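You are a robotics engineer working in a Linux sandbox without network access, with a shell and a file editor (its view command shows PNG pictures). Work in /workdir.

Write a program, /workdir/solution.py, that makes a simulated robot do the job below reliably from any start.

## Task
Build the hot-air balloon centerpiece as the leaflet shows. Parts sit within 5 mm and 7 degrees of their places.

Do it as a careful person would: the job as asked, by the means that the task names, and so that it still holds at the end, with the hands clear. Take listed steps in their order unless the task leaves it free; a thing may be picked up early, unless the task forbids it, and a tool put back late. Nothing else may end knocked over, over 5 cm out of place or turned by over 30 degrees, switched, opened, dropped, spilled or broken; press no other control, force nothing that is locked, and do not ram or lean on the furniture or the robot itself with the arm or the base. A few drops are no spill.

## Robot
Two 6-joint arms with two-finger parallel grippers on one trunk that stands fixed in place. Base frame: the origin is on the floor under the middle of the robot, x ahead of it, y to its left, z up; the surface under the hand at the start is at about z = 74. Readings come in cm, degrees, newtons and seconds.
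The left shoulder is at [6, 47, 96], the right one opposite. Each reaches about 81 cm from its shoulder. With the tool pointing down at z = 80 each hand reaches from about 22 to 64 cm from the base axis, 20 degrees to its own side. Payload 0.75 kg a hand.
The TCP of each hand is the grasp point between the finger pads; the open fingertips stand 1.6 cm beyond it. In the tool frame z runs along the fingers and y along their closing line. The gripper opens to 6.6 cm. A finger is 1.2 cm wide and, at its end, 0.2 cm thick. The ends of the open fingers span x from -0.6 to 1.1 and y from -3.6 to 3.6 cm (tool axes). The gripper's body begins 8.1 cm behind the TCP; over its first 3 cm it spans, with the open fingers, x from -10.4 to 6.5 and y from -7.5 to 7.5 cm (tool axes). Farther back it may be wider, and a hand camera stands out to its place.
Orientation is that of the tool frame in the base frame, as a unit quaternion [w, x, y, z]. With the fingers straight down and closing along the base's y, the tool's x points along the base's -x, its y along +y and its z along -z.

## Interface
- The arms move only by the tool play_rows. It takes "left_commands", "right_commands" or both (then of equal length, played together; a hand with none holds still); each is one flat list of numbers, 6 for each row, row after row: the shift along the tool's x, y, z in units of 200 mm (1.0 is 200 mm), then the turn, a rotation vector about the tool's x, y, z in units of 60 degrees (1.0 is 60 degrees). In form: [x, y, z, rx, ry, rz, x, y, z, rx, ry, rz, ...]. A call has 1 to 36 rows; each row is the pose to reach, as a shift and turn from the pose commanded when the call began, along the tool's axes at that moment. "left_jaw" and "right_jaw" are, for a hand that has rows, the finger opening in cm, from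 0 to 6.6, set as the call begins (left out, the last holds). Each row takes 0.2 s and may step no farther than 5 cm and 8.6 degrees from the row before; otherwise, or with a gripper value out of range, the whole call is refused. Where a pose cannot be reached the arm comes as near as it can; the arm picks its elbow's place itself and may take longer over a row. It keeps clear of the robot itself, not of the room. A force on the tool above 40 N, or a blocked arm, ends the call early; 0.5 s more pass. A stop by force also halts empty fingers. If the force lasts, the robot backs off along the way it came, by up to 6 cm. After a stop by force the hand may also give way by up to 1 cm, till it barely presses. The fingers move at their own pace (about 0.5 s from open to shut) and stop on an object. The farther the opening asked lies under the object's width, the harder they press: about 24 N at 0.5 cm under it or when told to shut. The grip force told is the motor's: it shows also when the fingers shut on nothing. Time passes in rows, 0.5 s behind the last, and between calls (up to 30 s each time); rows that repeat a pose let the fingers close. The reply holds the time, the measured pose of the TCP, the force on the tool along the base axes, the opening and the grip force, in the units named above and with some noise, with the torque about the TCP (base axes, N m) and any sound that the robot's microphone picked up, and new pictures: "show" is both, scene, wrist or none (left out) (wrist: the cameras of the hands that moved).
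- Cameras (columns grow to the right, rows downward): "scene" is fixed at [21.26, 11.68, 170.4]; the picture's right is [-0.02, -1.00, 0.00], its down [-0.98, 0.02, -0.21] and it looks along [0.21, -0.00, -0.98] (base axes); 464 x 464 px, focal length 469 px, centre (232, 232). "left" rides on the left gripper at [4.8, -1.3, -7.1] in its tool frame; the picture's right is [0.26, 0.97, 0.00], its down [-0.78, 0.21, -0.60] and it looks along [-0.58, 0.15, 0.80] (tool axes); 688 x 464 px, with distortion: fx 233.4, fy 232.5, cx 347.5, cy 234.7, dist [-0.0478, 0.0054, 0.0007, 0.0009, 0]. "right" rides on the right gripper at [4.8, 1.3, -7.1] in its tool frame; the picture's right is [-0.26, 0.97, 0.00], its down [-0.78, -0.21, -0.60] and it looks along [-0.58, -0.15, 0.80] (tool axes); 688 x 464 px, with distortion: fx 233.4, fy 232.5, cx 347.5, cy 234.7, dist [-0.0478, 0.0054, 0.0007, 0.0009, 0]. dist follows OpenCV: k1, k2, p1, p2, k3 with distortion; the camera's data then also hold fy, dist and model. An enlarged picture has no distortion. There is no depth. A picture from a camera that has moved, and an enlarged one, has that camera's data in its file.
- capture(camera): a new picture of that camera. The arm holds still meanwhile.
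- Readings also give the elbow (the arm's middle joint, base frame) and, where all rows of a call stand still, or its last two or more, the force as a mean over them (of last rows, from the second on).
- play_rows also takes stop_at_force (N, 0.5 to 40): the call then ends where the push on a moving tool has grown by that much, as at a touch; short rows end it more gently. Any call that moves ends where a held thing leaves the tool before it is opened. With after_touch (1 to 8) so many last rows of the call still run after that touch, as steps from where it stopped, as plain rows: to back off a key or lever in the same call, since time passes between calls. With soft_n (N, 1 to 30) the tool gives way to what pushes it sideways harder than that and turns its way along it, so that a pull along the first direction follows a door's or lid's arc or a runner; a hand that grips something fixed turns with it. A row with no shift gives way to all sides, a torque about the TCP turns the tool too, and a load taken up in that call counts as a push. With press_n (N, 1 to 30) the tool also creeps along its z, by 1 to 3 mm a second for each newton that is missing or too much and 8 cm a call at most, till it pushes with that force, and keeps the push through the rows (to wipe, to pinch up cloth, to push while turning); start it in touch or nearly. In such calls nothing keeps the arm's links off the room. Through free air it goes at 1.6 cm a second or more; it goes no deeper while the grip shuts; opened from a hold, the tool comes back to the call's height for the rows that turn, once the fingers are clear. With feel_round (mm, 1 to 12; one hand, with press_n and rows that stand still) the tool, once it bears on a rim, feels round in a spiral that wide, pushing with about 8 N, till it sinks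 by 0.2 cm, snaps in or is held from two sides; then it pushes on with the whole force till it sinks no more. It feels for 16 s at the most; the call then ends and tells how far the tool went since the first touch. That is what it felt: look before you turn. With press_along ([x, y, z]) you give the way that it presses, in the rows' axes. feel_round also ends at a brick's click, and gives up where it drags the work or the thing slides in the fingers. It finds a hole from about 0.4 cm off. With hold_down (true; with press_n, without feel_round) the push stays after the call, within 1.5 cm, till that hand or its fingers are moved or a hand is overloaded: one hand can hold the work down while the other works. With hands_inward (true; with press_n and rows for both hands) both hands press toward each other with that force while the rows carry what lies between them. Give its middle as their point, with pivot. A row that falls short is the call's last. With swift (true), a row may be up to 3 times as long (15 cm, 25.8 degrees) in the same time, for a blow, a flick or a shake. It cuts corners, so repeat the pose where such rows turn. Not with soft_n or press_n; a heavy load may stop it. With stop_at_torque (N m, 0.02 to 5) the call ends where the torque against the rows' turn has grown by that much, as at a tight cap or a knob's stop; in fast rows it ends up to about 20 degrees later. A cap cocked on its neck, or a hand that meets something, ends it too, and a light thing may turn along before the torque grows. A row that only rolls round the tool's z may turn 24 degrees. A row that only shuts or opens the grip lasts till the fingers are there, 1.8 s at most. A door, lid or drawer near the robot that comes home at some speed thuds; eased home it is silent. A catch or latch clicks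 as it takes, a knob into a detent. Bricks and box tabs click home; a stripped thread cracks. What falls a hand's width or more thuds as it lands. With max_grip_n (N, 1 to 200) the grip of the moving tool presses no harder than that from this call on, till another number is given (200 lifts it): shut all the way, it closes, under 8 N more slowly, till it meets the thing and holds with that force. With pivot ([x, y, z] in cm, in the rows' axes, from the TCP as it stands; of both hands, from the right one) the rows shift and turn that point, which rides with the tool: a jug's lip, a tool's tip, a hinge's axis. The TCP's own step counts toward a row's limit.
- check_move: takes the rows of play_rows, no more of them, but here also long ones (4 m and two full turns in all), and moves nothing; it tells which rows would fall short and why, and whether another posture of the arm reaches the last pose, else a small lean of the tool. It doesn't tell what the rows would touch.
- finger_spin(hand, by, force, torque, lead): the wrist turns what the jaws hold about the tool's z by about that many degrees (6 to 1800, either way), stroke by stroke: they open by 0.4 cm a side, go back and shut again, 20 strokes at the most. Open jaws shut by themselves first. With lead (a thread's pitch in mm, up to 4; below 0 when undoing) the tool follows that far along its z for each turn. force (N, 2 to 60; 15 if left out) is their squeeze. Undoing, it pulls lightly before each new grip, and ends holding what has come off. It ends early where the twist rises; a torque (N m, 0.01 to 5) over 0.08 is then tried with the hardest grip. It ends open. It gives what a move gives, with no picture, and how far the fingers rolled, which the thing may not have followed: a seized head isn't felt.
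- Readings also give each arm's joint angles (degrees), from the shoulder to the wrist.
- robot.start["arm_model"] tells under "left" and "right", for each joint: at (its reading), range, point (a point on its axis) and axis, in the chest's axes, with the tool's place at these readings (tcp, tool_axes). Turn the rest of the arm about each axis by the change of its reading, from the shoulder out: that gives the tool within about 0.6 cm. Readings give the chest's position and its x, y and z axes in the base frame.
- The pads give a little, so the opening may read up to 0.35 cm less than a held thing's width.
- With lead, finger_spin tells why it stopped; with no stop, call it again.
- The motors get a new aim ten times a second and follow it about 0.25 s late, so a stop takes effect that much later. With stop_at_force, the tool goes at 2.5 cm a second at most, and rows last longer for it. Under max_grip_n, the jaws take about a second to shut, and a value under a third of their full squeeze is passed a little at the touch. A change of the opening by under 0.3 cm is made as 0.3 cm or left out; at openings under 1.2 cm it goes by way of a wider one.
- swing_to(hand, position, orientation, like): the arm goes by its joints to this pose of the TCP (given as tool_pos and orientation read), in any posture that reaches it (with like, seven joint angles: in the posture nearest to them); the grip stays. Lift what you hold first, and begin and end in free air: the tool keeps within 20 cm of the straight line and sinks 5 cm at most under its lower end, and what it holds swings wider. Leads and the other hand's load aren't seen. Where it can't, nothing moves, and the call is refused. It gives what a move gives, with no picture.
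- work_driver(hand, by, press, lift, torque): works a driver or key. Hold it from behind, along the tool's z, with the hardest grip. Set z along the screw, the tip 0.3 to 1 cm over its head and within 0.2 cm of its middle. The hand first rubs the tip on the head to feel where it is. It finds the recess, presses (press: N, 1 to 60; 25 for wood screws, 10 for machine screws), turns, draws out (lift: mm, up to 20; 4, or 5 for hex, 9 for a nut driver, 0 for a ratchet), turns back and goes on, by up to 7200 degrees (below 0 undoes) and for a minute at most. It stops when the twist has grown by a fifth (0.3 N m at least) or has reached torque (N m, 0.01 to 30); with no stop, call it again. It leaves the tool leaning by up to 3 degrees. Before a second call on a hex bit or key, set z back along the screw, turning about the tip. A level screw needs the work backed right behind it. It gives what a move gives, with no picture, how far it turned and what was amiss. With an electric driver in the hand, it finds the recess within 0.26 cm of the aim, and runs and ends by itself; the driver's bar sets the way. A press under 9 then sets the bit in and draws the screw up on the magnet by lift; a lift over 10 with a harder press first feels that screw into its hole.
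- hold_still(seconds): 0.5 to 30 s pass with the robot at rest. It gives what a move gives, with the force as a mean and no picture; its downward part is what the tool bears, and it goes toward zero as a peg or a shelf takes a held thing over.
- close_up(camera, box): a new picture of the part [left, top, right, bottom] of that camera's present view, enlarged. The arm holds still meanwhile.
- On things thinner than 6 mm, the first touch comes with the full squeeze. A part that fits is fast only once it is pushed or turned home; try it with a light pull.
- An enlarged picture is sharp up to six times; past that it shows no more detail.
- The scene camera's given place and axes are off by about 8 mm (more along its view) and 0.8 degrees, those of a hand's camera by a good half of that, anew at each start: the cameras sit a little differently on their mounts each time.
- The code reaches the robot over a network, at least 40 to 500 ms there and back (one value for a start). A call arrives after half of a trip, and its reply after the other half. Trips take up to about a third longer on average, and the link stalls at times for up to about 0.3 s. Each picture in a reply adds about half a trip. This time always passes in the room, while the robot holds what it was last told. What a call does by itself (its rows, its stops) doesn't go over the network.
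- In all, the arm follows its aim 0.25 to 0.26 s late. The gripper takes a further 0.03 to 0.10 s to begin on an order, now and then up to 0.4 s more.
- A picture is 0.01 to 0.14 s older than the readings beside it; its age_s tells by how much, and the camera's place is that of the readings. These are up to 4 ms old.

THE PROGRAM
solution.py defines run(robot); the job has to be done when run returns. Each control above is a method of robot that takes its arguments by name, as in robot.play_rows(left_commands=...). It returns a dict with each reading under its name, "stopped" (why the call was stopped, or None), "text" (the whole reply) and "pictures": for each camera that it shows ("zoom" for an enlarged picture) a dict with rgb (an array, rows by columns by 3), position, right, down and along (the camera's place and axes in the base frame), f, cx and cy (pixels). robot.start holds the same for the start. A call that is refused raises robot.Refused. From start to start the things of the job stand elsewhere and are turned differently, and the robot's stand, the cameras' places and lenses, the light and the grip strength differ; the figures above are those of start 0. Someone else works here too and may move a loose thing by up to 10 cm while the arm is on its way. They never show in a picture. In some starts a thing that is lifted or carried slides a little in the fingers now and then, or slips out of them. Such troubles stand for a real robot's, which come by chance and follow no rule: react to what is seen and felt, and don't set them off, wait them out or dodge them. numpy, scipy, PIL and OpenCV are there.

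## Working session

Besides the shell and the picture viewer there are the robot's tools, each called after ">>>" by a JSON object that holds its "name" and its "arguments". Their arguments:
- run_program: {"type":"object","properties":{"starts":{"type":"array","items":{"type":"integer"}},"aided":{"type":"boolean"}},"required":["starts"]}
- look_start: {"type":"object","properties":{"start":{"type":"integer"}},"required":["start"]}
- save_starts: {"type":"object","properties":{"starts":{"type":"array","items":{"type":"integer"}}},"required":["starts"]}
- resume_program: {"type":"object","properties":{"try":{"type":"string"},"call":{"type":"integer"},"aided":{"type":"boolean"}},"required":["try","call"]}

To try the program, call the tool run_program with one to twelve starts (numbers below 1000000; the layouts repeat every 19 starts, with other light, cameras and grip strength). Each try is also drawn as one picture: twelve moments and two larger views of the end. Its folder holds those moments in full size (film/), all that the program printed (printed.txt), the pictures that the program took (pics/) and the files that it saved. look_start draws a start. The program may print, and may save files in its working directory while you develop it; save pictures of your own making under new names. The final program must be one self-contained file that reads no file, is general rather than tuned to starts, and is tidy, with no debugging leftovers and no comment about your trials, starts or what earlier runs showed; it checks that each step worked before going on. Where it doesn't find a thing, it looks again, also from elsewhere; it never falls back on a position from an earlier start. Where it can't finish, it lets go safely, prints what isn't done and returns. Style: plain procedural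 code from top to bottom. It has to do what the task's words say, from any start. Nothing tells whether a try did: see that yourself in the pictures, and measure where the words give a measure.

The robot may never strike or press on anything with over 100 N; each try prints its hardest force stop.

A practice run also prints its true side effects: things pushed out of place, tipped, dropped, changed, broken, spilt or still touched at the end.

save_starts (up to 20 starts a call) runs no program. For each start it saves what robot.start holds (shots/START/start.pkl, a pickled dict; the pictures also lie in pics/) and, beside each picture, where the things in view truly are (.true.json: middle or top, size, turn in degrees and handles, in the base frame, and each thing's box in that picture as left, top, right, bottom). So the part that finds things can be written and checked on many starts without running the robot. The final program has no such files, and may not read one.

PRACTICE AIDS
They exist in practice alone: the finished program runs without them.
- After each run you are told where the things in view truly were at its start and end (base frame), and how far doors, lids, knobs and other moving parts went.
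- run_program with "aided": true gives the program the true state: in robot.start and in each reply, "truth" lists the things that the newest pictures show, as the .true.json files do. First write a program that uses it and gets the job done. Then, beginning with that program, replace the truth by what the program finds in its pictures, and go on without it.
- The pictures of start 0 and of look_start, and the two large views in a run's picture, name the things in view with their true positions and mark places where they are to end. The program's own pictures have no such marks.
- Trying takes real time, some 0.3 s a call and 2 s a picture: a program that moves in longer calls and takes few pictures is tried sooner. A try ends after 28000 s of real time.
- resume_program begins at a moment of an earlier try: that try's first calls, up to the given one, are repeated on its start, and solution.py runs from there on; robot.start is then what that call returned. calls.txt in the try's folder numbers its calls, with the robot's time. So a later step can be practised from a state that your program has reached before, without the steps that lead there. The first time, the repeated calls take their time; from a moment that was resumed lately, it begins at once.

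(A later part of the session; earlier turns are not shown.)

```bash
cd /workdir; cat src/40_see.py src/42_edges.py src/50_parts.py
```

```text
# ---------------------------------------------------------------- pictures

def camera_pose(picture):
    u, _, v = np.linalg.svd(np.array([picture["right"], picture["down"], picture["along"]], float).T)
    T = pose(picture["position"])
    T[:3, :3] = u @ v
    return T


def make_view(job, picture, arm):
    view = {"rgb": picture["rgb"].astype(np.float32) + 10, "f": picture["f"], "blurred": {}, "drift": np.zeros(6),
            "centre": np.array([picture["cx"], picture["cy"]]) - 0.5, "pose": camera_pose(picture)}
    if arm:
        view["q"] = arm["q"] = backward(arm, view["pose"] @ inv(arm["camera"]))
        view["pose"] = tool(arm) @ camera_on_tool(arm)
    view["balls"] = all_balls(job)
    return view


def zoom(job, arm, points, margin=1.0):
    """An enlarged picture round some points, from a hand's camera or (arm None) the scene's."""
    name = arm["side"] if arm else "scene"
    lens = job["lenses"][name]
    camera = tool(arm) @ camera_on_tool(arm) if arm else camera_pose(lens)
    local = apply(inv(camera), np.reshape(points, (-1, 3)))
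    depth = np.maximum(local[:, 2:], 2.0)
    flat = np.clip(local[:, :2] / depth, -1.6, 1.6)
    k1, k2 = lens.get("dist", (0, 0))[:2]
    square = (flat ** 2).sum(1, keepdims=True)
    pixels = flat * (1 + k1 * square + k2 * square ** 2) * lens["f"] + (lens["cx"], lens["cy"])
    pad = margin * lens["f"] / depth
    size = np.array(lens["rgb"].shape[1::-1])
    low, high = np.clip((pixels - pad).min(0), 0, size), np.clip((pixels + pad).max(0), 0, size)
    half = np.clip(((high - low) / size).max(), 1 / 6, 1) * size / 2
    middle = np.clip((low + high) / 2, half, size - half)
    box = [int(round(v)) for v in np.r_[middle - half, middle + half]]
    return make_view(job, job["robot"].close_up(camera=name, box=box)["pictures"]["zoom"], arm)


def project(view, points):
    local = (points - view["pose"][:3, 3]) @ view["pose"][:3, :3]
    return local[..., :2] / np.maximum(local[..., 2:], 0.1) * view["f"] + view["centre"]


def sight(view, pixels):
    """The directions in which the camera sees these pixels."""
    flat = (np.asarray(pixels, float) - view["centre"]) / view["f"]
    return unit(np.concatenate([flat, np.ones_like(flat[..., :1])], -1) @ view["pose"][:3, :3].T)


def on_level(view, pixels, height):
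    rays, eye = sight(view, pixels), view["pose"][:3, 3]
    return eye + rays * (height - eye[2]) / np.minimum(rays[..., 2:], -1e-3)


def pixels_per_cm(view, place):
    return view["f"] / max(3.0, (place - view["pose"][:3, 3]) @ view["pose"][:3, 2])


def blurred(view, sigma):
    key = round(sigma, 1)
    if key not in view["blurred"]:
        view["blurred"][key] = cv2.GaussianBlur(view["rgb"], (0, 0), key)
    return view["blurred"][key]


def sample(image, pixels):
    pixels = np.clip(pixels, -9999, 9999).astype(np.float32)
    return cv2.remap(image, pixels[..., 0], pixels[..., 1], cv2.INTER_LINEAR, borderMode=cv2.BORDER_REPLICATE)


def in_picture(view, pixels):
    return ((pixels > 3) & (pixels < np.array(view["rgb"].shape[1::-1]) - 8)).all(-1)


# ---------------------------------------------------------------- edge models
# A model is a function of the eye's place in the thing's own frame. It gives a row for each point on
# an edge: its place, its tangent, the colour that fades across it (from the left of the tangent to
# its right, as seen), and how surely it shows.

LIGHT = np.array([1, 1, 1]) / 3
WOOD = np.array([1.3, -0.8, 0.0])
YELLOW = np.array([0.5, 0.4, -0.9])
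RED = np.array([0.9, -0.6, -0.3])
ANY = np.zeros(3)


def edge_rows(points, tangents, colour):
    return np.hstack([points, tangents, np.tile([*colour, 1], (len(points), 1))])


def only(edges, showing):
    return np.c_[edges[:, :9], edges[:, 9] * showing]


def line(a, b, colour, count):
    a, b = np.array(a, float), np.array(b, float)
    along = (np.arange(count)[:, None] + 0.5) / count
    return edge_rows(a + (b - a) * along, np.tile(unit(b - a), (count, 1)), colour)


def polygon(corners, colour, counts):
    return np.vstack([line(a, b, colour, n) for a, b, n in zip(corners, np.roll(corners, -1, 0), counts) if n])


def rectangle(centre, half, colour, counts, corner, way=1):
    x, y = half
    ends = [(corner - x, -y), (x - corner, -y), (x, corner - y), (x, y - corner),
            (x - corner, y), (corner - x, y), (-x, y - corner), (-x, corner - y)]
    edges = polygon(np.c_[ends, np.zeros(8)] + centre, colour, [counts[0], 0, counts[1], 0] * 2)
    edges[:, 3:6] *= way
    return edges


def ring(centre, radius, colour, count, way=1):
    a = (np.arange(count) + 0.5) * 2 * np.pi / count
    return edge_rows(np.array(centre) + radius * np.c_[np.cos(a), np.sin(a), 0 * a],
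                     way * np.c_[-np.sin(a), np.cos(a), 0 * a], colour)


def facing(eye, edges, flare=0.0):
    """How squarely the wall under or over some level edges faces the eye."""
    return (unit(np.cross(edges[:, 3:6], UP) - flare * UP) * unit(eye - edges[:, :3])).sum(1)


def top_rim(eye, edges):
    """The upper rim of a wall. From below, only its near side shows."""
    above = eye[2] > edges[0, 2]
    return edges if above else only(edges, facing(eye, edges) > 0)


def low_rim(eye, edges, flare=0.0):
    """The lower rim of a wall, as far as it stands out against what lies behind."""
    above = eye[2] > edges[0, 2]
    return only(edges, facing(eye, edges, flare) * (1 if above else -1) > 0.03)


def flanks(eye, heights, radii, colour):
    """The two sides of an upright round thing with these radii, as the eye sees them."""
    radii = radii + 0 * heights
    flare = np.gradient(radii, heights)
    cosine = (radii + flare * (eye[2] - heights)) / max(norm(eye[:2]), 1e-3)
    sides = []
    for way in (1, -1):
        a = np.arctan2(eye[1], eye[0]) + way * np.arccos(np.clip(cosine, -0.99, 0.99))
        outward = np.c_[np.cos(a), np.sin(a), 0 * a]
        side = edge_rows(outward * radii[:, None] + heights[:, None] * UP,
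                         way * unit(outward * flare[:, None] + UP), colour)
        sides.append(only(side, np.abs(cosine) < 0.9))
    return np.vstack(sides)


def plate(eye, edges, half):
    """The outline and the creases of an upright plate, cut to edges that lie in the plane y = 0."""
    side = 1 if eye[1] > 0 else -1
    turned_to = ((eye - edges[:, :3]) * np.cross(edges[:, 3:6], (0, -1, 0))).sum(1) > 0
    rim, crease = edges.copy(), only(edges, 0.3 * turned_to)
    rim[:, 1] = np.where(turned_to, -side, side) * half
    rim[:, 3:6] *= -side
    crease[:, 1], crease[:, 6:9] = side * half, ANY
    return np.vstack([rim, crease])


def placed(edges, T):
    return np.hstack([apply(T, edges[:, :3]), edges[:, 3:6] @ T[:3, :3].T, edges[:, 6:]])


def edges_in(view, thing, T):
    """The edges of a thing at a pose that are turned to a camera, in the thing's own frame."""
    edges = thing["model"](apply(inv(T), view["pose"][:3, 3]))
    return edges[edges[:, 9] > 0]


def edge_pixels(view, edges):
    pixels = project(view, edges[:, :3])
    along = unit(project(view, edges[:, :3] + 0.01 * edges[:, 3:6]) - pixels)
    return pixels, along, np.c_[-along[:, 1], along[:, 0]]


def fading(change, colours):
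    """How much of its colour each edge loses across it; an edge of ANY colour takes any change."""
    return np.where(colours.any(-1), (change * colours).sum(-1), norm(change) * 0.55)


def match_edges(view, edges, reach):
    """Seeks each edge within reach pixels. Gives how far off it lies, its normal and how clear it is."""
    pixels, along, normal = edge_pixels(view, edges)
    scale = max(1.0, reach / 8)
    offsets = np.arange(-reach - 2 * scale, reach + 2.01 * scale, scale / 2)
    across = pixels[:, None] + normal[:, None] * offsets[:, None]
    image = blurred(view, 0.6 * scale)
    profile = sum(sample(image, across + along[:, None] * aside * scale) for aside in (-1.5, 0, 1.5))
    profile /= profile.mean(1, keepdims=True)
    drop, offsets = fading(profile[:, :-4] - profile[:, 4:], edges[:, None, 6:9]), offsets[2:-2]
    peak = (drop[:, 1:-1] >= drop[:, :-2]) & (drop[:, 1:-1] > drop[:, 2:])
    merit = peak * np.clip(drop[:, 1:-1], 0, 0.35) * np.exp(-0.75 * (offsets[1:-1] / reach) ** 2)
    best, rows = merit.argmax(1) + 1, np.arange(len(edges))
    a, b, c = drop[rows, best - 1], drop[rows, best], drop[rows, best + 1]
    offset = offsets[best] + np.clip(0.5 * (a - c) / np.minimum(a - 2 * b + c, -1e-6), -1, 1) * scale / 2
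    return offset, normal, np.clip((b - 0.04) / 0.12, 0, 1) * (merit.max(1) > 0) * in_picture(view, pixels)


def search(view, thing, T, span, turns=(0,), count=21):
    """The level shift and turn of T that lay a thing's edges best on the picture, and their merit."""
    grid = np.linspace(-span, span, count)
    shifts = np.array([(x, y, 0) for x in grid for y in grid])
    sigma = round(max(1.0, 0.6 * (grid[1] - grid[0]) * pixels_per_cm(view, T[:3, 3])), 1)
    if ("slope", sigma) not in view["blurred"]:
        image = np.log(blurred(view, sigma))
        view["blurred"]["slope", sigma] = np.dstack([cv2.Sobel(image, -1, 1, 0), cv2.Sobel(image, -1, 0, 1)]) * sigma
    best = (-9.0, T)
    for turn in turns:
        turned = nudged(T, [0, 0, 0, 0, 0, turn])
        edges = placed(edges_in(view, thing, turned), turned)
        normal, pixels = edge_pixels(view, edges)[2], project(view, edges[None, :, :3] + shifts[:, None])
        seen = in_picture(view, pixels)
        index = np.rint(pixels * seen[..., None]).astype(int)
        slope = view["blurred"]["slope", sigma][index[..., 1], index[..., 0]]
        drop = fading(-slope[..., :3] * normal[:, :1] - slope[..., 3:] * normal[:, 1:], edges[:, 6:9])
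        merit = (np.clip(drop, -0.5, 1) * seen) @ edges[:, 9] / edges[:, 9].sum()
        if merit.max() > best[0]:
            best = (merit.max(), nudged(turned, shifts[merit.argmax()]))
    return best


# ---------------------------------------------------------------- fitting things to pictures
# A body is a thing whose pose is known to within a spread: three shifts and three turns in the axes
# of some frame, and how far it is squashed along that frame's y. A view may drift by a spread, too.

def body(thing, spread, frame=None, squash=0.0):
    frame = pose(thing["pose"][:3, 3]) if frame is None else frame
    return {"thing": thing, "pose": thing["pose"], "frame": frame, "squash": squash,
            "spread": np.r_[spread, 0.04 * bool(squash)] + 1e-4}


def body_pose(each, x, squashed=False):
    T = each["frame"] @ pose(x[:3], x[3:6]) @ inv(each["frame"]) @ each["pose"]
    if squashed:
        across = T[:3, :3].T @ each["frame"][:3, 1]
        T[:3, :3] = T[:3, :3] @ (np.eye(3) + (x[6] - each["squash"]) * np.outer(across, across))
    return T


def visible_edges(job, view, each):
    """The edges of a body that lie in a picture and that nothing hides."""
    edges = edges_in(view, each["thing"], each["pose"])
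    points = apply(each["pose"], edges[:, :3])
    name = each["thing"]["name"]
    others = [other for other in known(job) if other["name"] != name and not (other["host"] == name and "stand" in name)]
    free = in_picture(view, project(view, points)) & in_sight(view["pose"][:3, 3], points, view["balls"], others)
    return edges[free], edges[free, 9].sum() / edges[:, 9].sum()


def adjust(views, bodies, pairs, x, spread, capture):
    """Moves the bodies and views, from x on, till the edges of each pair of them lie on the pictures."""
    for part in (1, 0.5, 0.25, 0.12, 0):
        rows = []
        for v, b, own in pairs:
            at, column = x[7 * b:][:7], 7 * len(bodies) + 6 * v
            view = dict(views[v], pose=nudged(views[v]["pose"], x[column:][:6]))
            T, frame = body_pose(bodies[b], at, True), bodies[b]["frame"]
            edges = placed(own, T)
            points, eye, axes = edges[:, :3], view["pose"][:3, 3], view["pose"][:3, :3]
            magnified = pixels_per_cm(view, points.mean(0))
            reach = int(np.clip(part * min(capture * magnified, 32), 3, 32))
            offset, normal, clear = match_edges(view, edges, reach)
            local = (points - eye) @ axes
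            pull = view["f"] / local[:, 2:] * np.c_[normal, -(normal * local[:, :2]).sum(1) / local[:, 2]] @ axes.T
            J = np.zeros((len(points), len(x)))
            J[:, 7 * b:7 * b + 7] = np.c_[pull @ frame[:3, :3],
                                          np.radians(np.cross(points - frame[:3, 3], pull)) @ frame[:3, :3],
                                          (pull @ frame[:3, 1]) * ((points - T[:3, 3]) @ frame[:3, 1])]
            J[:, column:column + 6] = -np.c_[pull, np.radians(np.cross(points - eye, pull))]
            slack = max(1.3, bodies[b]["thing"]["slack"] * magnified)
            rows.append(np.c_[np.tile([b, reach, slack], (len(own), 1)), own[:, 9], clear, offset, J * spread])
        rows = np.vstack(rows)
        (owner, reach, slack, shows, clear, offset), J = rows[:, :6].T, rows[:, 6:]
        step = np.zeros(len(x))
        for tightness in (2, 3, 4, 5, 5):
            scale = np.maximum(reach / tightness, slack / 2)
            weight = shows * clear / (1 + ((J @ step - offset) / scale) ** 2) ** 2 / np.maximum(scale, 1) ** 2 / 2
            knowledge = J.T @ (J * weight[:, None])
            step = np.linalg.solve(knowledge + np.eye(len(x)), J.T @ (weight * offset) - x / spread)
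        x = x + step * spread
    good = (np.abs(J @ step - offset) < slack) & (clear > 0.3)
    shares = np.array([shows[good & (owner == b)].sum() / max(shows[owner == b].sum(), 8) for b in range(len(bodies))])
    return x, shares, knowledge / np.outer(spread, spread)


def fit(job, views, bodies, tries=1, capture=0.4):
    """Fits bodies to views from several first guesses. Notes in each body its pose, the part of its
    edges that is in view, and the share of those that was found."""
    spread = np.concatenate([each["spread"] for each in bodies] + [view["drift"] + 1e-4 for view in views])
    chance, best = np.random.default_rng(0), (-99.0, np.zeros(len(spread)), np.zeros(len(bodies)), None)
    for attempt in range(tries + 1):
        x, pairs = best[1].copy(), []
        for b, each in enumerate(bodies):
            if attempt in (0, tries):
                seen = [visible_edges(job, view, dict(each, pose=body_pose(each, x[7 * b:]))) for view in views]
                each["edges"], each["in view"] = [edges for edges, _ in seen], max(part for _, part in seen)
            elif best[2][b] < 0.85:
                scatter = np.minimum(each["spread"][:6], [capture] * 3 + [20] * 3) * chance.choice([0.5, 1, 1.5])
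                x[7 * b:7 * b + 6] = chance.normal(size=6) * scatter
            pairs += [(v, b, edges) for v, edges in enumerate(each["edges"]) if len(edges) > 3]
        if pairs and (attempt in (0, tries) or best[2].min() < 0.85):
            x, shares, knowledge = adjust(views, bodies, pairs, x, spread, capture * (attempt < tries))
            merit = shares.sum() - 0.002 * ((x / spread) ** 2).sum()
            if merit > best[0] or attempt == tries:
                best = (merit, x, shares, knowledge)
    _, x, shares, knowledge = best
    for b, each in enumerate(bodies):
        each.update(found=body_pose(each, x[7 * b:]), share=shares[b], x=x[7 * b:7 * b + 7])
        if knowledge is not None:
            each["knowledge"] = knowledge[7 * b:7 * b + 6, 7 * b:7 * b + 6]
    return bodies[0]


# ---------------------------------------------------------------- the parts and their stands
# Each has its origin in the middle of its lower end. The basket's porch points along its -y.

CORNERS = np.array([(1, -1, 0), (-1, -1, 0), (1, 1, 0), (-1, 1, 0)])
STRAWS = ["straw 1", "straw 2", "straw 3", "straw 4"]
STOCK = {"board": ("sign stand", pose((2.8, 0, 0.7))), "star": ("sign stand", pose((-3.8, 0, 0.6))),
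         **{name: ("straw stand", pose(corner * 2.6 + 0.6 * UP)) for name, corner in zip(STRAWS, CORNERS)}}
BASKET_EDGES = np.vstack(
    [rectangle((0, 0, 4), (4.1, 4.1), WOOD, (10, 10), 0.5), ring((0, 0, 4), 2.04, LIGHT, 28, -1),
     polygon([(-3, -5, 1.6), (-3, -7.8, 1.6), (3, -7.8, 1.6), (3, -5, 1.6)], WOOD, (6, 10, 6, 0)),
     rectangle((0, -6.5, 1.6), (1.12, 0.22), LIGHT, (6, 2), 0.08, -1)]
    + [ring(corner * 2.8 + 4 * UP, 0.52, LIGHT, 12, -1) for corner in CORNERS])
BASKET_SHAPE = {"pose": np.eye(4), "blocks": np.array([(0, 0, 2, 4.1, 4.1, 2, 0.4)])}
COLLAR_TOP = np.vstack([rectangle((0, 0, 1.8), (4, 4), LIGHT, (12, 12), 0.9), ring((0, 0, 1.8), 1.94, LIGHT, 28, -1)])
COLLAR_LOW = rectangle((0, 0, 0.9), (4, 4), ANY, (8, 8), 0.9)
BALLOON_HEIGHTS = np.array([1.3, 2, 3, 4, 5, 6, 7, 8, 9, 10, 10.6, 11.2, 11.5])
BALLOON_RADII = np.array([2.2, 2.3, 2.94, 3.53, 4.17, 4.61, 4.85, 4.78, 4.52, 3.93, 3.3, 2.3, 1.3])
KNOB_SHAPE = {"pose": np.eye(4), "blocks": np.array([(0, 0, 12.3, 1.2, 1.2, 1.0, 1.2)])}


def board_edges():
    angles = np.radians([0, 3, 6, 10, 15, 20, 25, 30, 35, 40, 45, 50, 55, 60, 65, 70, 75, 80, 84, 87, 90])
    radii = np.array([2.7, 2.545, 2.445, 2.38, 2.39, 2.5, 2.68, 2.91, 3.07, 3.17, 3.18])
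    quarter = np.r_[radii, radii[-2::-1]][:, None] * np.c_[np.cos(angles), 0 * angles, np.sin(angles)]
    half = np.vstack([[(0.93, 0, -3.7), (1.1, 0, -3.53), (1.1, 0, -2.7)], quarter[13:0:-1] * (1, 1, -1), quarter])
    counts = [0, 3, 0] + [1] * (len(half) - 4)
    return polygon(np.vstack([half, half[-2::-1] * (-1, 1, 1)]) + 3.7 * UP, -LIGHT, counts + counts[::-1] + [8])


def star_edges():
    a, radii = np.radians(90 + 36 * np.arange(10)), np.tile([1.905, 0.955], 5)
    return polygon(np.c_[radii * np.cos(a), 0 * a, 3.69 + radii * np.sin(a)], YELLOW, [4] * 10)


def balloon_seams():
    """The seams between the red and white stripes, and the paper's outward direction at each point."""
    heights = np.r_[np.linspace(1.6, 10, 15), np.linspace(10.3, 11.35, 5)]
    below, above = (np.interp(heights + d, BALLOON_HEIGHTS, BALLOON_RADII) for d in (-0.1, 0.1))
    radii, flare = (below + above)[:, None] / 2, (above - below)[:, None] / 0.2
    ways = [about("z", np.radians(30 + 30 * k))[:, 0] for k in range(12)]
    seams = [edge_rows(way * radii + heights[:, None] * UP, -(-1) ** k * unit(way * flare + UP), RED)
             for k, way in enumerate(ways)]
    return np.vstack(seams), np.vstack([unit(way - flare * UP) for way in ways])


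BOARD_EDGES, STAR_EDGES, (SEAMS, SEAM_NORMALS) = board_edges(), star_edges(), balloon_seams()


def basket_model(eye):
    return only(BASKET_EDGES, in_sight(eye, BASKET_EDGES[:, :3], np.zeros((0, 4)), [BASKET_SHAPE]))


def cup_model(eye):
    heights, rim = np.linspace(0.3, 3.1, 8), ring((0, 0, 3.4), 2.19, YELLOW, 32)
    near = facing(eye, rim) > 0.25
    return np.vstack([only(rim, ~near), only(ring((0, 0, 3.4), 2.12, -YELLOW, 32), near),
                      only(ring((0, 0, 2.86), 2.01, -YELLOW, 32), 0.5 * ~near),
                      flanks(eye, heights, 1.7 + 0.14 * heights, YELLOW),
                      only(low_rim(eye, ring((0, 0, 0), 1.7, ANY, 30), 0.14), 0.3)])


def collar_model(eye):
    return np.vstack([top_rim(eye, COLLAR_TOP), only(low_rim(eye, COLLAR_LOW), 0.5)])


def straw_model(eye):
    return np.vstack([flanks(eye, np.linspace(0.2, 9.4, 24), 0.5, ANY), low_rim(eye, ring((0, 0, 0), 0.5, ANY, 24)),
                      only(ring((0, 0, 9.6), 0.43, ANY, 20), eye[2] > 11)])


def board_model(eye):
    return plate(eye, BOARD_EDGES, 0.2)


def star_model(eye):
    peg = np.vstack([flanks(eye, np.linspace(0.4, 2, 8), 0.3, ANY), low_rim(eye, ring((0, 0, 0.03), 0.17, ANY, 8))])
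    return np.vstack([plate(eye, STAR_EDGES, 0.35), only(peg, abs(unit(eye)[2]) < 0.9)])


def balloon_model(eye):
    seams = only(SEAMS, (unit(eye - SEAMS[:, :3]) * SEAM_NORMALS).sum(1) > 0.3)
    seams = only(seams, in_sight(eye, SEAMS[:, :3], np.zeros((0, 4)), [KNOB_SHAPE]))
    rim, steep = ring((0, 0, 13.15), 1.09, ANY, 28), unit(eye - 13.2 * UP)[2]
    knob = np.vstack([only(rim, facing(eye, rim) * steep < 0), flanks(eye, np.linspace(12, 12.9, 4), 1.09, ANY),
                      only(ring((0, 0, 13.14), 0.32, LIGHT, 16, -1), steep > 0.75)])
    neck = np.vstack([flanks(eye, np.linspace(0.4, 1.0, 4), 1.9, ANY), low_rim(eye, ring((0, 0, 0), 1.7, ANY, 32))])
    return np.vstack([seams, only(knob, steep > -0.3), only(neck, unit(eye)[2] < 0.55)])


def stand_model(half, height, parts):
    """The model of a stand with the parts that it holds, each a model and its pose on the stand."""
    rim = rectangle((0, 0, height), half, WOOD, [int(6 + 3 * size) for size in half], 0.4)

    def model(eye):
        edges = np.vstack([rim] + [placed(part(apply(inv(T), eye)), T) for part, T in parts])
        return only(edges, np.where(edges[:, 2] == height, 1, 0.5 * (edges[:, 2] > height + 0.2)))
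    return model


def grips(point, turns, pitches):
    """Frames of the tool for fingertips that meet at a point and close along a thing's y, turned about its z."""
    return [pose(turn=(0, 0, turn)) @ pose(point, (0, 180 - pitch, 0)) @ pose(turn=(0, 0, flip)) @ pose((-0.3, 0, -1.55))
            for turn in turns for pitch in pitches for flip in (0, 180)]


def catalogue():
    """For each kind of thing: its model and how exact that is, its blocks, the turn after which it looks
    the same, its tint (red and blue against green) on a ring of some radius and height, and how it is
    gripped: the tool's frames, the width between the fingers, their opening and their force."""
    mild, wide = (0, 12, -12, 24, -24), (0, 15, -15, 30, -30, 45, -45)
    kinds = {
        "basket": dict(model=basket_model, blocks=[(0, 0, 2, 4.1, 4.1, 2, 0.4), (0, -5.95, 0.8, 3, 1.85, 0.8, 0.1)],
                       period=360, tint=(0.33, -0.53), spot=(3.0, 6.5, 4), grips=grips((0, 3.07, 2.7), (0, 90, 180, 270), mild),
                       width=2.05, opening=4.0, force=30),
        "cup": dict(model=cup_model, blocks=[(0, 0, 2.5, 2.2, 2.2, 0.9, 2.2), (0, 0, 0.8, 1.9, 1.9, 0.8, 1.9)], slack=0.07,
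                    period=20, tint=(0.03, -0.07), shade=1, spot=(1.0, 3.0, 3.2), grips=grips((0, 0, 2.4), (0,), wide),
                    width=4.2, opening=6.6, force=10),
        "collar": dict(model=collar_model, blocks=[(0, 0, 1.35, 4, 4, 0.45, 0.9)], period=90, tint=(0.03, -0.07), shade=1,
                       spot=(3.0, 6.0, 1.8), grips=grips((0, 2.97, 0.6), (0,), wide), width=2.05, opening=4.0, force=25,
                       watched=True, doubt=(0.3, 0.3, 0.2, 1, 1, 2)),
        "straw": dict(model=straw_model, blocks=[(0, 0, 4.8, 0.5, 0.5, 4.8, 0.5)], period=20, tint=(-0.6, 0.7),
                      spot=(0.3, 2.0, 0), grips=grips((0, 0, 7.55), (0,), wide), width=0.9, opening=2.6, force=20,
                      lean=18, leans=range(0, 360, 30), sweep=0.3, dip=0.15),
        "board": dict(model=board_model, blocks=[(0, 0, 3.7, 2.6, 0.2, 2.7, 0), (0, 0, 0.5, 1.1, 0.2, 0.5, 0)],
                      period=360, tint=(0, 0), spot=(1.9, 4.0, 0), grips=grips((0, 0, 3.95), (0,), wide),
                      width=0.3, opening=2.2, force=20, lean=18, leans=(50, 130, 230, 310), sweep=0.42, dip=0.24, watched=True),
        "star": dict(model=star_model, blocks=[(0, 0, 3.9, 1.8, 0.35, 1.7, 0), (0, 0, 1.1, 0.3, 0.3, 1.1, 0.3)],
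                     period=180, tint=(0.3, -1.2), spot=(0.6, 2.6, 0), grips=grips((0, 0, 3.35), (0,), wide),
                     width=0.62, opening=2.4, force=20, watched=True),
        "balloon": dict(model=balloon_model, slack=0.05, period=60, tint=(1.15, -0.13), spot=(3.0, 7.0, 10), span=2.8,
                        blocks=[(0, 0, z, r, r, h, r) for z, r, h in [
                            (0.65, 1.9, 0.65), (2.15, 2.6, 0.85), (4, 3.9, 1), (7.5, 4.9, 2.5), (10.4, 3.7, 0.4),
                            (11.1, 2.6, 0.3), (12.3, 1.1, 0.9)]],
                        grips=grips((0, 0, 11.85), (0, 20, 40), wide[:5]), width=1.8, opening=4.2, force=6, soft=2.2, watched=True,
                        rests=[pose(0.7 * UP)], doubt=(0.3, 0.3, 0.3, 1.5, 1.5, 3)),
        "straw stand": dict(model=stand_model((4.5, 4.5), 2.7, [(straw_model, STOCK[name][1]) for name in STRAWS]),
                            blocks=[(0, 0, 1.35, 4.5, 4.5, 1.35, 0.3)], period=90, tint=(0.22, -0.28), spot=(3.4, 7.0, 2.7), span=2.5),
        "sign stand": dict(model=stand_model((6.5, 2.0), 1.7, [(board_model, STOCK["board"][1]), (star_model, STOCK["star"][1])]),
                           blocks=[(0, 0, 0.85, 6.5, 2.0, 0.85, 0.3)], period=360, tint=(0.22, -0.28), spot=(1.3, 7.0, 1.7), span=4.5),
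    }
    return {kind: {"slack": 0.0, "shade": 0, "span": 1.2, "soft": 0, "rests": [np.eye(4)], "doubt": (0.3, 0.3, 0.15, 0.4, 0.4, 1.5),
                   "lean": 0, "leans": (0,), "sweep": 0, "dip": 0, "watched": False, "loose": kind in ("basket", "cup", "collar"), **facts, "kind": kind, "pose": None,
                   "blocks": np.array(facts["blocks"], float)} for kind, facts in kinds.items()}
```

```bash
cd /workdir; cat src/60_cal.py src/70_find.py
```

```text
# ---------------------------------------------------------------- finding the arms' errors
# A fix is a hand camera's sighting of a thing that stands level at a known height. The fixes of one
# series show a thing at one and the same place.

ERROR_SPREAD = np.array([1.0, 0.6, 0.6, 3, 3, 3, 3, 3, 2, 0.35, 0.35, 0.45, 0.45, 0.45, 0.45])


def expected_errors(arm):
    """What is known of an arm's errors beforehand: their sizes, and that they hardly shift the fingertips."""
    place = arm["shoulder"] * (0, 0.3, 0) + (40, 0, TABLE + 10)
    q = backward(arm, pointing(place, bearing(arm, place)))
    J = slopes(lambda errors: true_tool(arm, q, errors)[:3, 3], np.zeros(15), [0.01] * 15)[1]
    return np.diag(ERROR_SPREAD ** -2) + J.T @ J / 0.6 ** 2


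def add_fix(job, arm, view, sighting, series):
    noise = np.linalg.inv(sighting["knowledge"] + 1e-4 * np.eye(6)) + np.diag([0.05] * 3 + [0.12] * 3) ** 2
    noise[:3, :3] += np.eye(3) * sighting["thing"]["slack"] ** 2
    job["fixes"].append({"arm": arm, "q": view["q"], "seen": inv(view["pose"]) @ sighting["found"], "series": series,
                         "weight": np.linalg.inv(np.linalg.cholesky(noise)), "trust": 1.0})


def seen_pose(fix, errors):
    return true_tool(fix["arm"], fix["q"], errors) @ camera_on_tool(fix["arm"], errors) @ fix["seen"]


def calibrate(job):
    """Finds the errors of both arms under which all fixes agree."""
    arms = list(job["arms"].values())
    series = list({id(fix["series"]): fix["series"] for fix in job["fixes"]}.values())
    column = {id(each): 15 * k for k, each in enumerate(arms)} | {id(each): 30 + 3 * k for k, each in enumerate(series)}
    size = 30 + 3 * len(series)
    for turn in range(3):
        A = np.eye(size) * 1e-3
        A[:15, :15], A[15:30, 15:30] = (expected_errors(arm) for arm in arms)
        b = A @ np.r_[arms[0]["errors"], arms[1]["errors"], np.zeros(size - 30)]
        for fix in job["fixes"]:
            thing, errors = fix["series"]["pose"], fix["arm"]["errors"]
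            if np.abs(errors - fix.get("at", 99)).max() > 0.3:
                fix["at"], fix["slopes"] = errors, slopes(lambda e: step_to(thing, seen_pose(fix, e)), errors, [0.01] * 15)[1]
            J, k = np.zeros((6, size)), column[id(fix["arm"])]
            J[:, k:k + 15] = fix["slopes"]
            J[[0, 1, 5], column[id(fix["series"])] + np.arange(3)] = -1
            miss, J = fix["weight"] @ step_to(thing, seen_pose(fix, errors)), fix["weight"] @ J
            if turn:
                fix["trust"] = 1 / (1 + miss @ miss / 30)
            A += fix["trust"] * J.T @ J
            b += fix["trust"] * J.T @ miss
        step = -np.linalg.solve(A, b)
        for arm in arms:
            arm["errors"] = arm["errors"] + step[column[id(arm)]:][:15]
        for each in series:
            x, y, yaw = step[column[id(each)]:][:3]
            each["pose"] = nudged(each["pose"], [x, y, 0, 0, 0, yaw])


# ---------------------------------------------------------------- finding things

AREA = np.array([(24, -40), (68, 46)])
STANDING = (0.5, 0.5, 0.12, 0.4, 0.4, 3)


class Stuck(Exception):
    """The job cannot go on."""


def set_pose(job, thing, T):
    """Notes where a thing is, and with it the parts that sit on it."""
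    thing["pose"] = T
    for other in job["things"].values():
        if other["host"] == thing["name"]:
            set_pose(job, other, None if T is None else T @ other["seat"])


def outline(thing, T=None):
    return apply(thing["pose"] if T is None else T, thing_balls(thing)[:, :3])


def tinted_places(job, view, thing, rest):
    """The free places on the table round which a picture has a thing's tint, and has it no farther out."""
    inner, outer, height = thing["spot"]
    xs, ys = (np.arange(low, high, 0.25) for low, high in AREA.T)
    grid = np.dstack([*np.meshgrid(xs, ys), np.full((len(ys), len(xs)), TABLE + apply(rest, height * UP)[2])])
    pixels = project(view, grid)
    colour = np.log(sample(blurred(view, 0.7), pixels))
    off = norm(colour[..., ::2] - colour[..., 1:2] - thing["tint"]) / (0.15 + 0.3 * norm(thing["tint"]))
    lighter = colour[..., 1] - np.median(colour[..., 1])
    like = np.exp(-off ** 2) * in_picture(view, pixels) * np.clip(1 + 2 * thing["shade"] * lighter - abs(thing["shade"]), 0, 1)
    apart = np.hypot(*np.meshgrid(np.arange(-32, 33), np.arange(-32, 33))) * 0.25
    inside, outside = (np.exp(-((apart - radius) / 0.5) ** 2) for radius in (inner, outer))
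    like = cv2.filter2D(like, -1, inside / inside.sum() - outside / outside.sum())
    peaks = (like == cv2.dilate(like, np.ones((17, 17)))) & (like > 0.05)
    places = np.c_[grid[peaks][np.argsort(-like[peaks]), :2], np.full(peaks.sum(), TABLE)]
    return places[distances(standing(job), places + UP) > 0][:7]


def recognise(job, arm, view, thing):
    """Seeks a thing at rest anywhere in a picture, and takes a closer look at what is like it."""
    spread, drift = (0.5, 0.5, 0.05, 0.05, 0.05, 4), np.abs(np.r_[view["pose"][:3, 2], 0.5, 0.5, 0.5])
    for rest in thing["rests"]:
        period = thing["period"] if rest[2, 2] > 0.9 else 360
        turns = np.arange(0, period, 6.0) if period > 20 else (0,)
        for place in tinted_places(job, view, thing, rest):
            guess = dict(thing, pose=search(view, thing, nudged(rest, place), thing["span"], turns, 15)[1])
            sighting = fit(job, [dict(view, drift=drift)], [body(guess, spread)], capture=0.6)
            if sighting["share"] > 0.36 and sighting["in view"] > 0.3:
                guess["pose"] = sighting["found"]
                closer = dict(zoom(job, arm, outline(guess), 3), drift=drift)
                sighting = fit(job, [closer], [body(guess, spread)], tries=3)
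                if sighting["share"] > 0.66 and sighting["in view"] > 0.6:
                    return sighting["found"]
    return None


def park(job, arm):
    outward = np.sign(arm["shoulder"][1])
    q = joints_for(arm, pointing(arm["shoulder"] + (29, 6 * outward, 12), 12 * outward))
    return np.abs(q - arm["q"]).max() < 5 or travel(job, arm, q)


def patch(x, y, size):
    return np.array([(x, y, TABLE + 2)]) + CORNERS * size


def overviews(job):
    """Pictures of the whole table, one after the other: from the scene's camera, then from the hands'."""
    for arm in job["arms"].values():
        park(job, arm)
    for y in (5, -18, 28):
        yield None, zoom(job, None, patch(46, y, 19), 0)
    for heading, slant in ((40, 25), (75, 35), (10, 10)):
        for arm in job["arms"].values():
            outward = np.sign(arm["shoulder"][1])
            for y in (-18, 0) if outward < 0 else (26, 8):
                if aim_camera(job, arm, patch(45, y, 15), -outward * heading, slant, 38):
                    yield arm, zoom(job, arm, patch(45, y, 18), 0)
            park(job, arm)


def find(job, things):
    """Seeks things all over the table."""
    for thing in things:
        thing["series"] = thing["host"] = None
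        set_pose(job, thing, None)
    for arm, view in overviews(job):
        for thing in things:
            T = recognise(job, arm, view, thing) if thing["pose"] is None else None
            if T is not None:
                set_pose(job, thing, T)
        if all(thing["pose"] is not None for thing in things):
            return
    raise Stuck("I cannot find the " + " and the ".join(thing["kind"] for thing in things if thing["pose"] is None))


def refine(job, view, thing, span, spread):
    """The sighting of a thing within span of where it is thought to be, or None."""
    sighting = fit(job, [view], [body(thing, spread)])
    for reach, tries in ((span, 1), (min(span, 1.0), 4), (span, 20)):
        if sighting["share"] < 0.78:
            turns = np.arange(-2, 3) * 2.0 * min(reach, 2) if thing["period"] > 20 else (0,)
            T = search(view, thing, thing["pose"], reach, turns, 25)[1]
            other = fit(job, [view], [body(dict(thing, pose=T), spread)], tries, 0.5)
            sighting = max(sighting, other, key=lambda each: each["share"])
    return sighting if sighting["share"] > 0.62 and sighting["in view"] > 0.2 else None


def look(job, arm, thing, span=1.0):
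    """Looks at a thing from where the hand is, and notes its pose. Tells whether it was seen."""
    sighting = refine(job, zoom(job, arm, outline(thing), span), thing, span, STANDING)
    if sighting:
        set_pose(job, thing, sighting["found"])
    return bool(sighting)


def locate(job, thing):
    """Looks for a thing from several sides where it was last, and then all over the table."""
    for attempt in range(9):
        if thing["pose"] is None or attempt % 3 == 2:
            find(job, [thing])
        free = [arm for arm in job["arms"].values() if not arm["load"]]
        arm = min(free, key=lambda arm: norm(arm["shoulder"] - thing["pose"][:3, 3]))
        park(job, other_arm(job, arm))
        heading = bearing(arm, thing["pose"][:3, 3]) + (0, 45, 0, -45)[attempt % 4]
        distance = 17 + np.ptp(outline(thing)[:, 2]) / 2
        if aim_camera(job, arm, outline(thing), heading, 20 + 15 * (attempt % 2), distance, 0, [thing]) and look(job, arm, thing, 3.5):
            return
    raise Stuck("I cannot see the " + thing["kind"] + " well")


def take_fix(job, arm, thing):
    """Looks at a thing that stands level and learns the arm's errors from it. Tells whether it was seen."""
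    own = [fix for fix in job["fixes"] if fix["arm"] is arm]
    seen_before = len(own) > 2 and any(fix["series"] is thing["series"] for fix in own)
    span = 1.5 if seen_before else 3.5 if len(own) > 2 else 6.0
    points = np.vstack([outline(thing), apply(thing["pose"], thing["model"](50 * UP)[:, :3])])
    view = zoom(job, arm, points, min(span, 4))
    sighting = refine(job, view, thing, span, (1, 1, 1, 4, 4, 5))
    if not sighting:
        return False
    level = levelled(sighting["found"])
    level[2, 3] = thing["rests"][0][2, 3] + TABLE
    if not thing["series"] or thing["loose"] and norm(level[:3, 3] - thing["series"]["pose"][:3, 3]) > 0.7 * span:
        thing["series"] = {"pose": level}
    add_fix(job, arm, view, sighting, thing["series"])
    calibrate(job)
    for each in known(job):
        if each["series"]:
            set_pose(job, each, each["series"]["pose"])
    return True


def study(job, arm, thing, viewpoints):
    """Takes fixes on a thing from viewpoints: (heading against the arm's own, slant, distance, roll)."""
    park(job, other_arm(job, arm))
    misses, seen = 0, 0
    for turn, slant, distance, roll in list(viewpoints) + [(30, 15, 24, 0), (-30, 30, 24, 0), (0, 5, 28, 0)]:
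        if seen == len(viewpoints):
            break
        heading = bearing(arm, thing["pose"][:3, 3]) + turn
        if aim_camera(job, arm, outline(thing), heading, slant, distance, roll, [thing]) and take_fix(job, arm, thing):
            seen, misses = seen + 1, 0
        else:
            misses += 1
            if misses == 1 + (not thing["loose"]):
                find(job, [thing])
    if not seen:
        raise Stuck("I cannot see the " + thing["kind"] + " well")


def nearest_arm(job, thing):
    return min(job["arms"].values(), key=lambda arm: norm(arm["shoulder"] - thing["pose"][:3, 3]))


def fence(job):
    """Keeps the arms off the table, the trunk, and all that may stand beside and behind the parts."""
    points = np.vstack([outline(thing) for thing in known(job)])
    low, high = points.min(0), points.max(0)
    right, left = min(low[1] - 2.5, -33), max(high[1] + 2.5, 42)
    job["room"] = [{"pose": np.eye(4), "blocks": np.array([
        (50, 0, TABLE - 10, 60, 120, 10, 0), (0, 0, 60, 18, 70, 24, 0),
        (60, right - 30, 80, 38, 30, 11, 0), (60, left + 30, 80, 38, 30, 11, 0)])},
        {"pose": pose((high[0] + 0.5, 0, TABLE), (0, 28, 0)), "blocks": np.array([(10, 0, 15, 10, 60, 15, 0)])}]


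def survey(job):
    """Finds all things, and with them how far the arms' readings are off."""
    things = job["things"]
    fixed, loose = ([things[name] for name in names] for names in (
        ("straw stand", "balloon", "sign stand"), ("basket", "cup", "collar")))
    find(job, loose[::2] + fixed + loose[1:2])
    for arm in job["arms"].values():
        anchor = min(fixed, key=lambda thing: norm(arm["shoulder"] - thing["pose"][:3, 3]))
        study(job, arm, anchor, [(0, 15, 26, 0), (0, 15, 24, 80), (0, 15, 24, -80), (30, 40, 26, 0)])
    for thing in sorted(fixed + loose, key=lambda thing: thing["pose"][1, 3]):
        if not thing["series"]:
            study(job, nearest_arm(job, thing), thing, [(0, 20, 24, 0)])
    base = levelled(things["balloon"]["pose"])
    things["balloon stand"] = {"name": "balloon stand", "series": None, "host": None, "pose": base,
                               "blocks": np.array([(0, 0, 0.3, 4.9, 4.9, 1, 4.9)])}
    fence(job)
```

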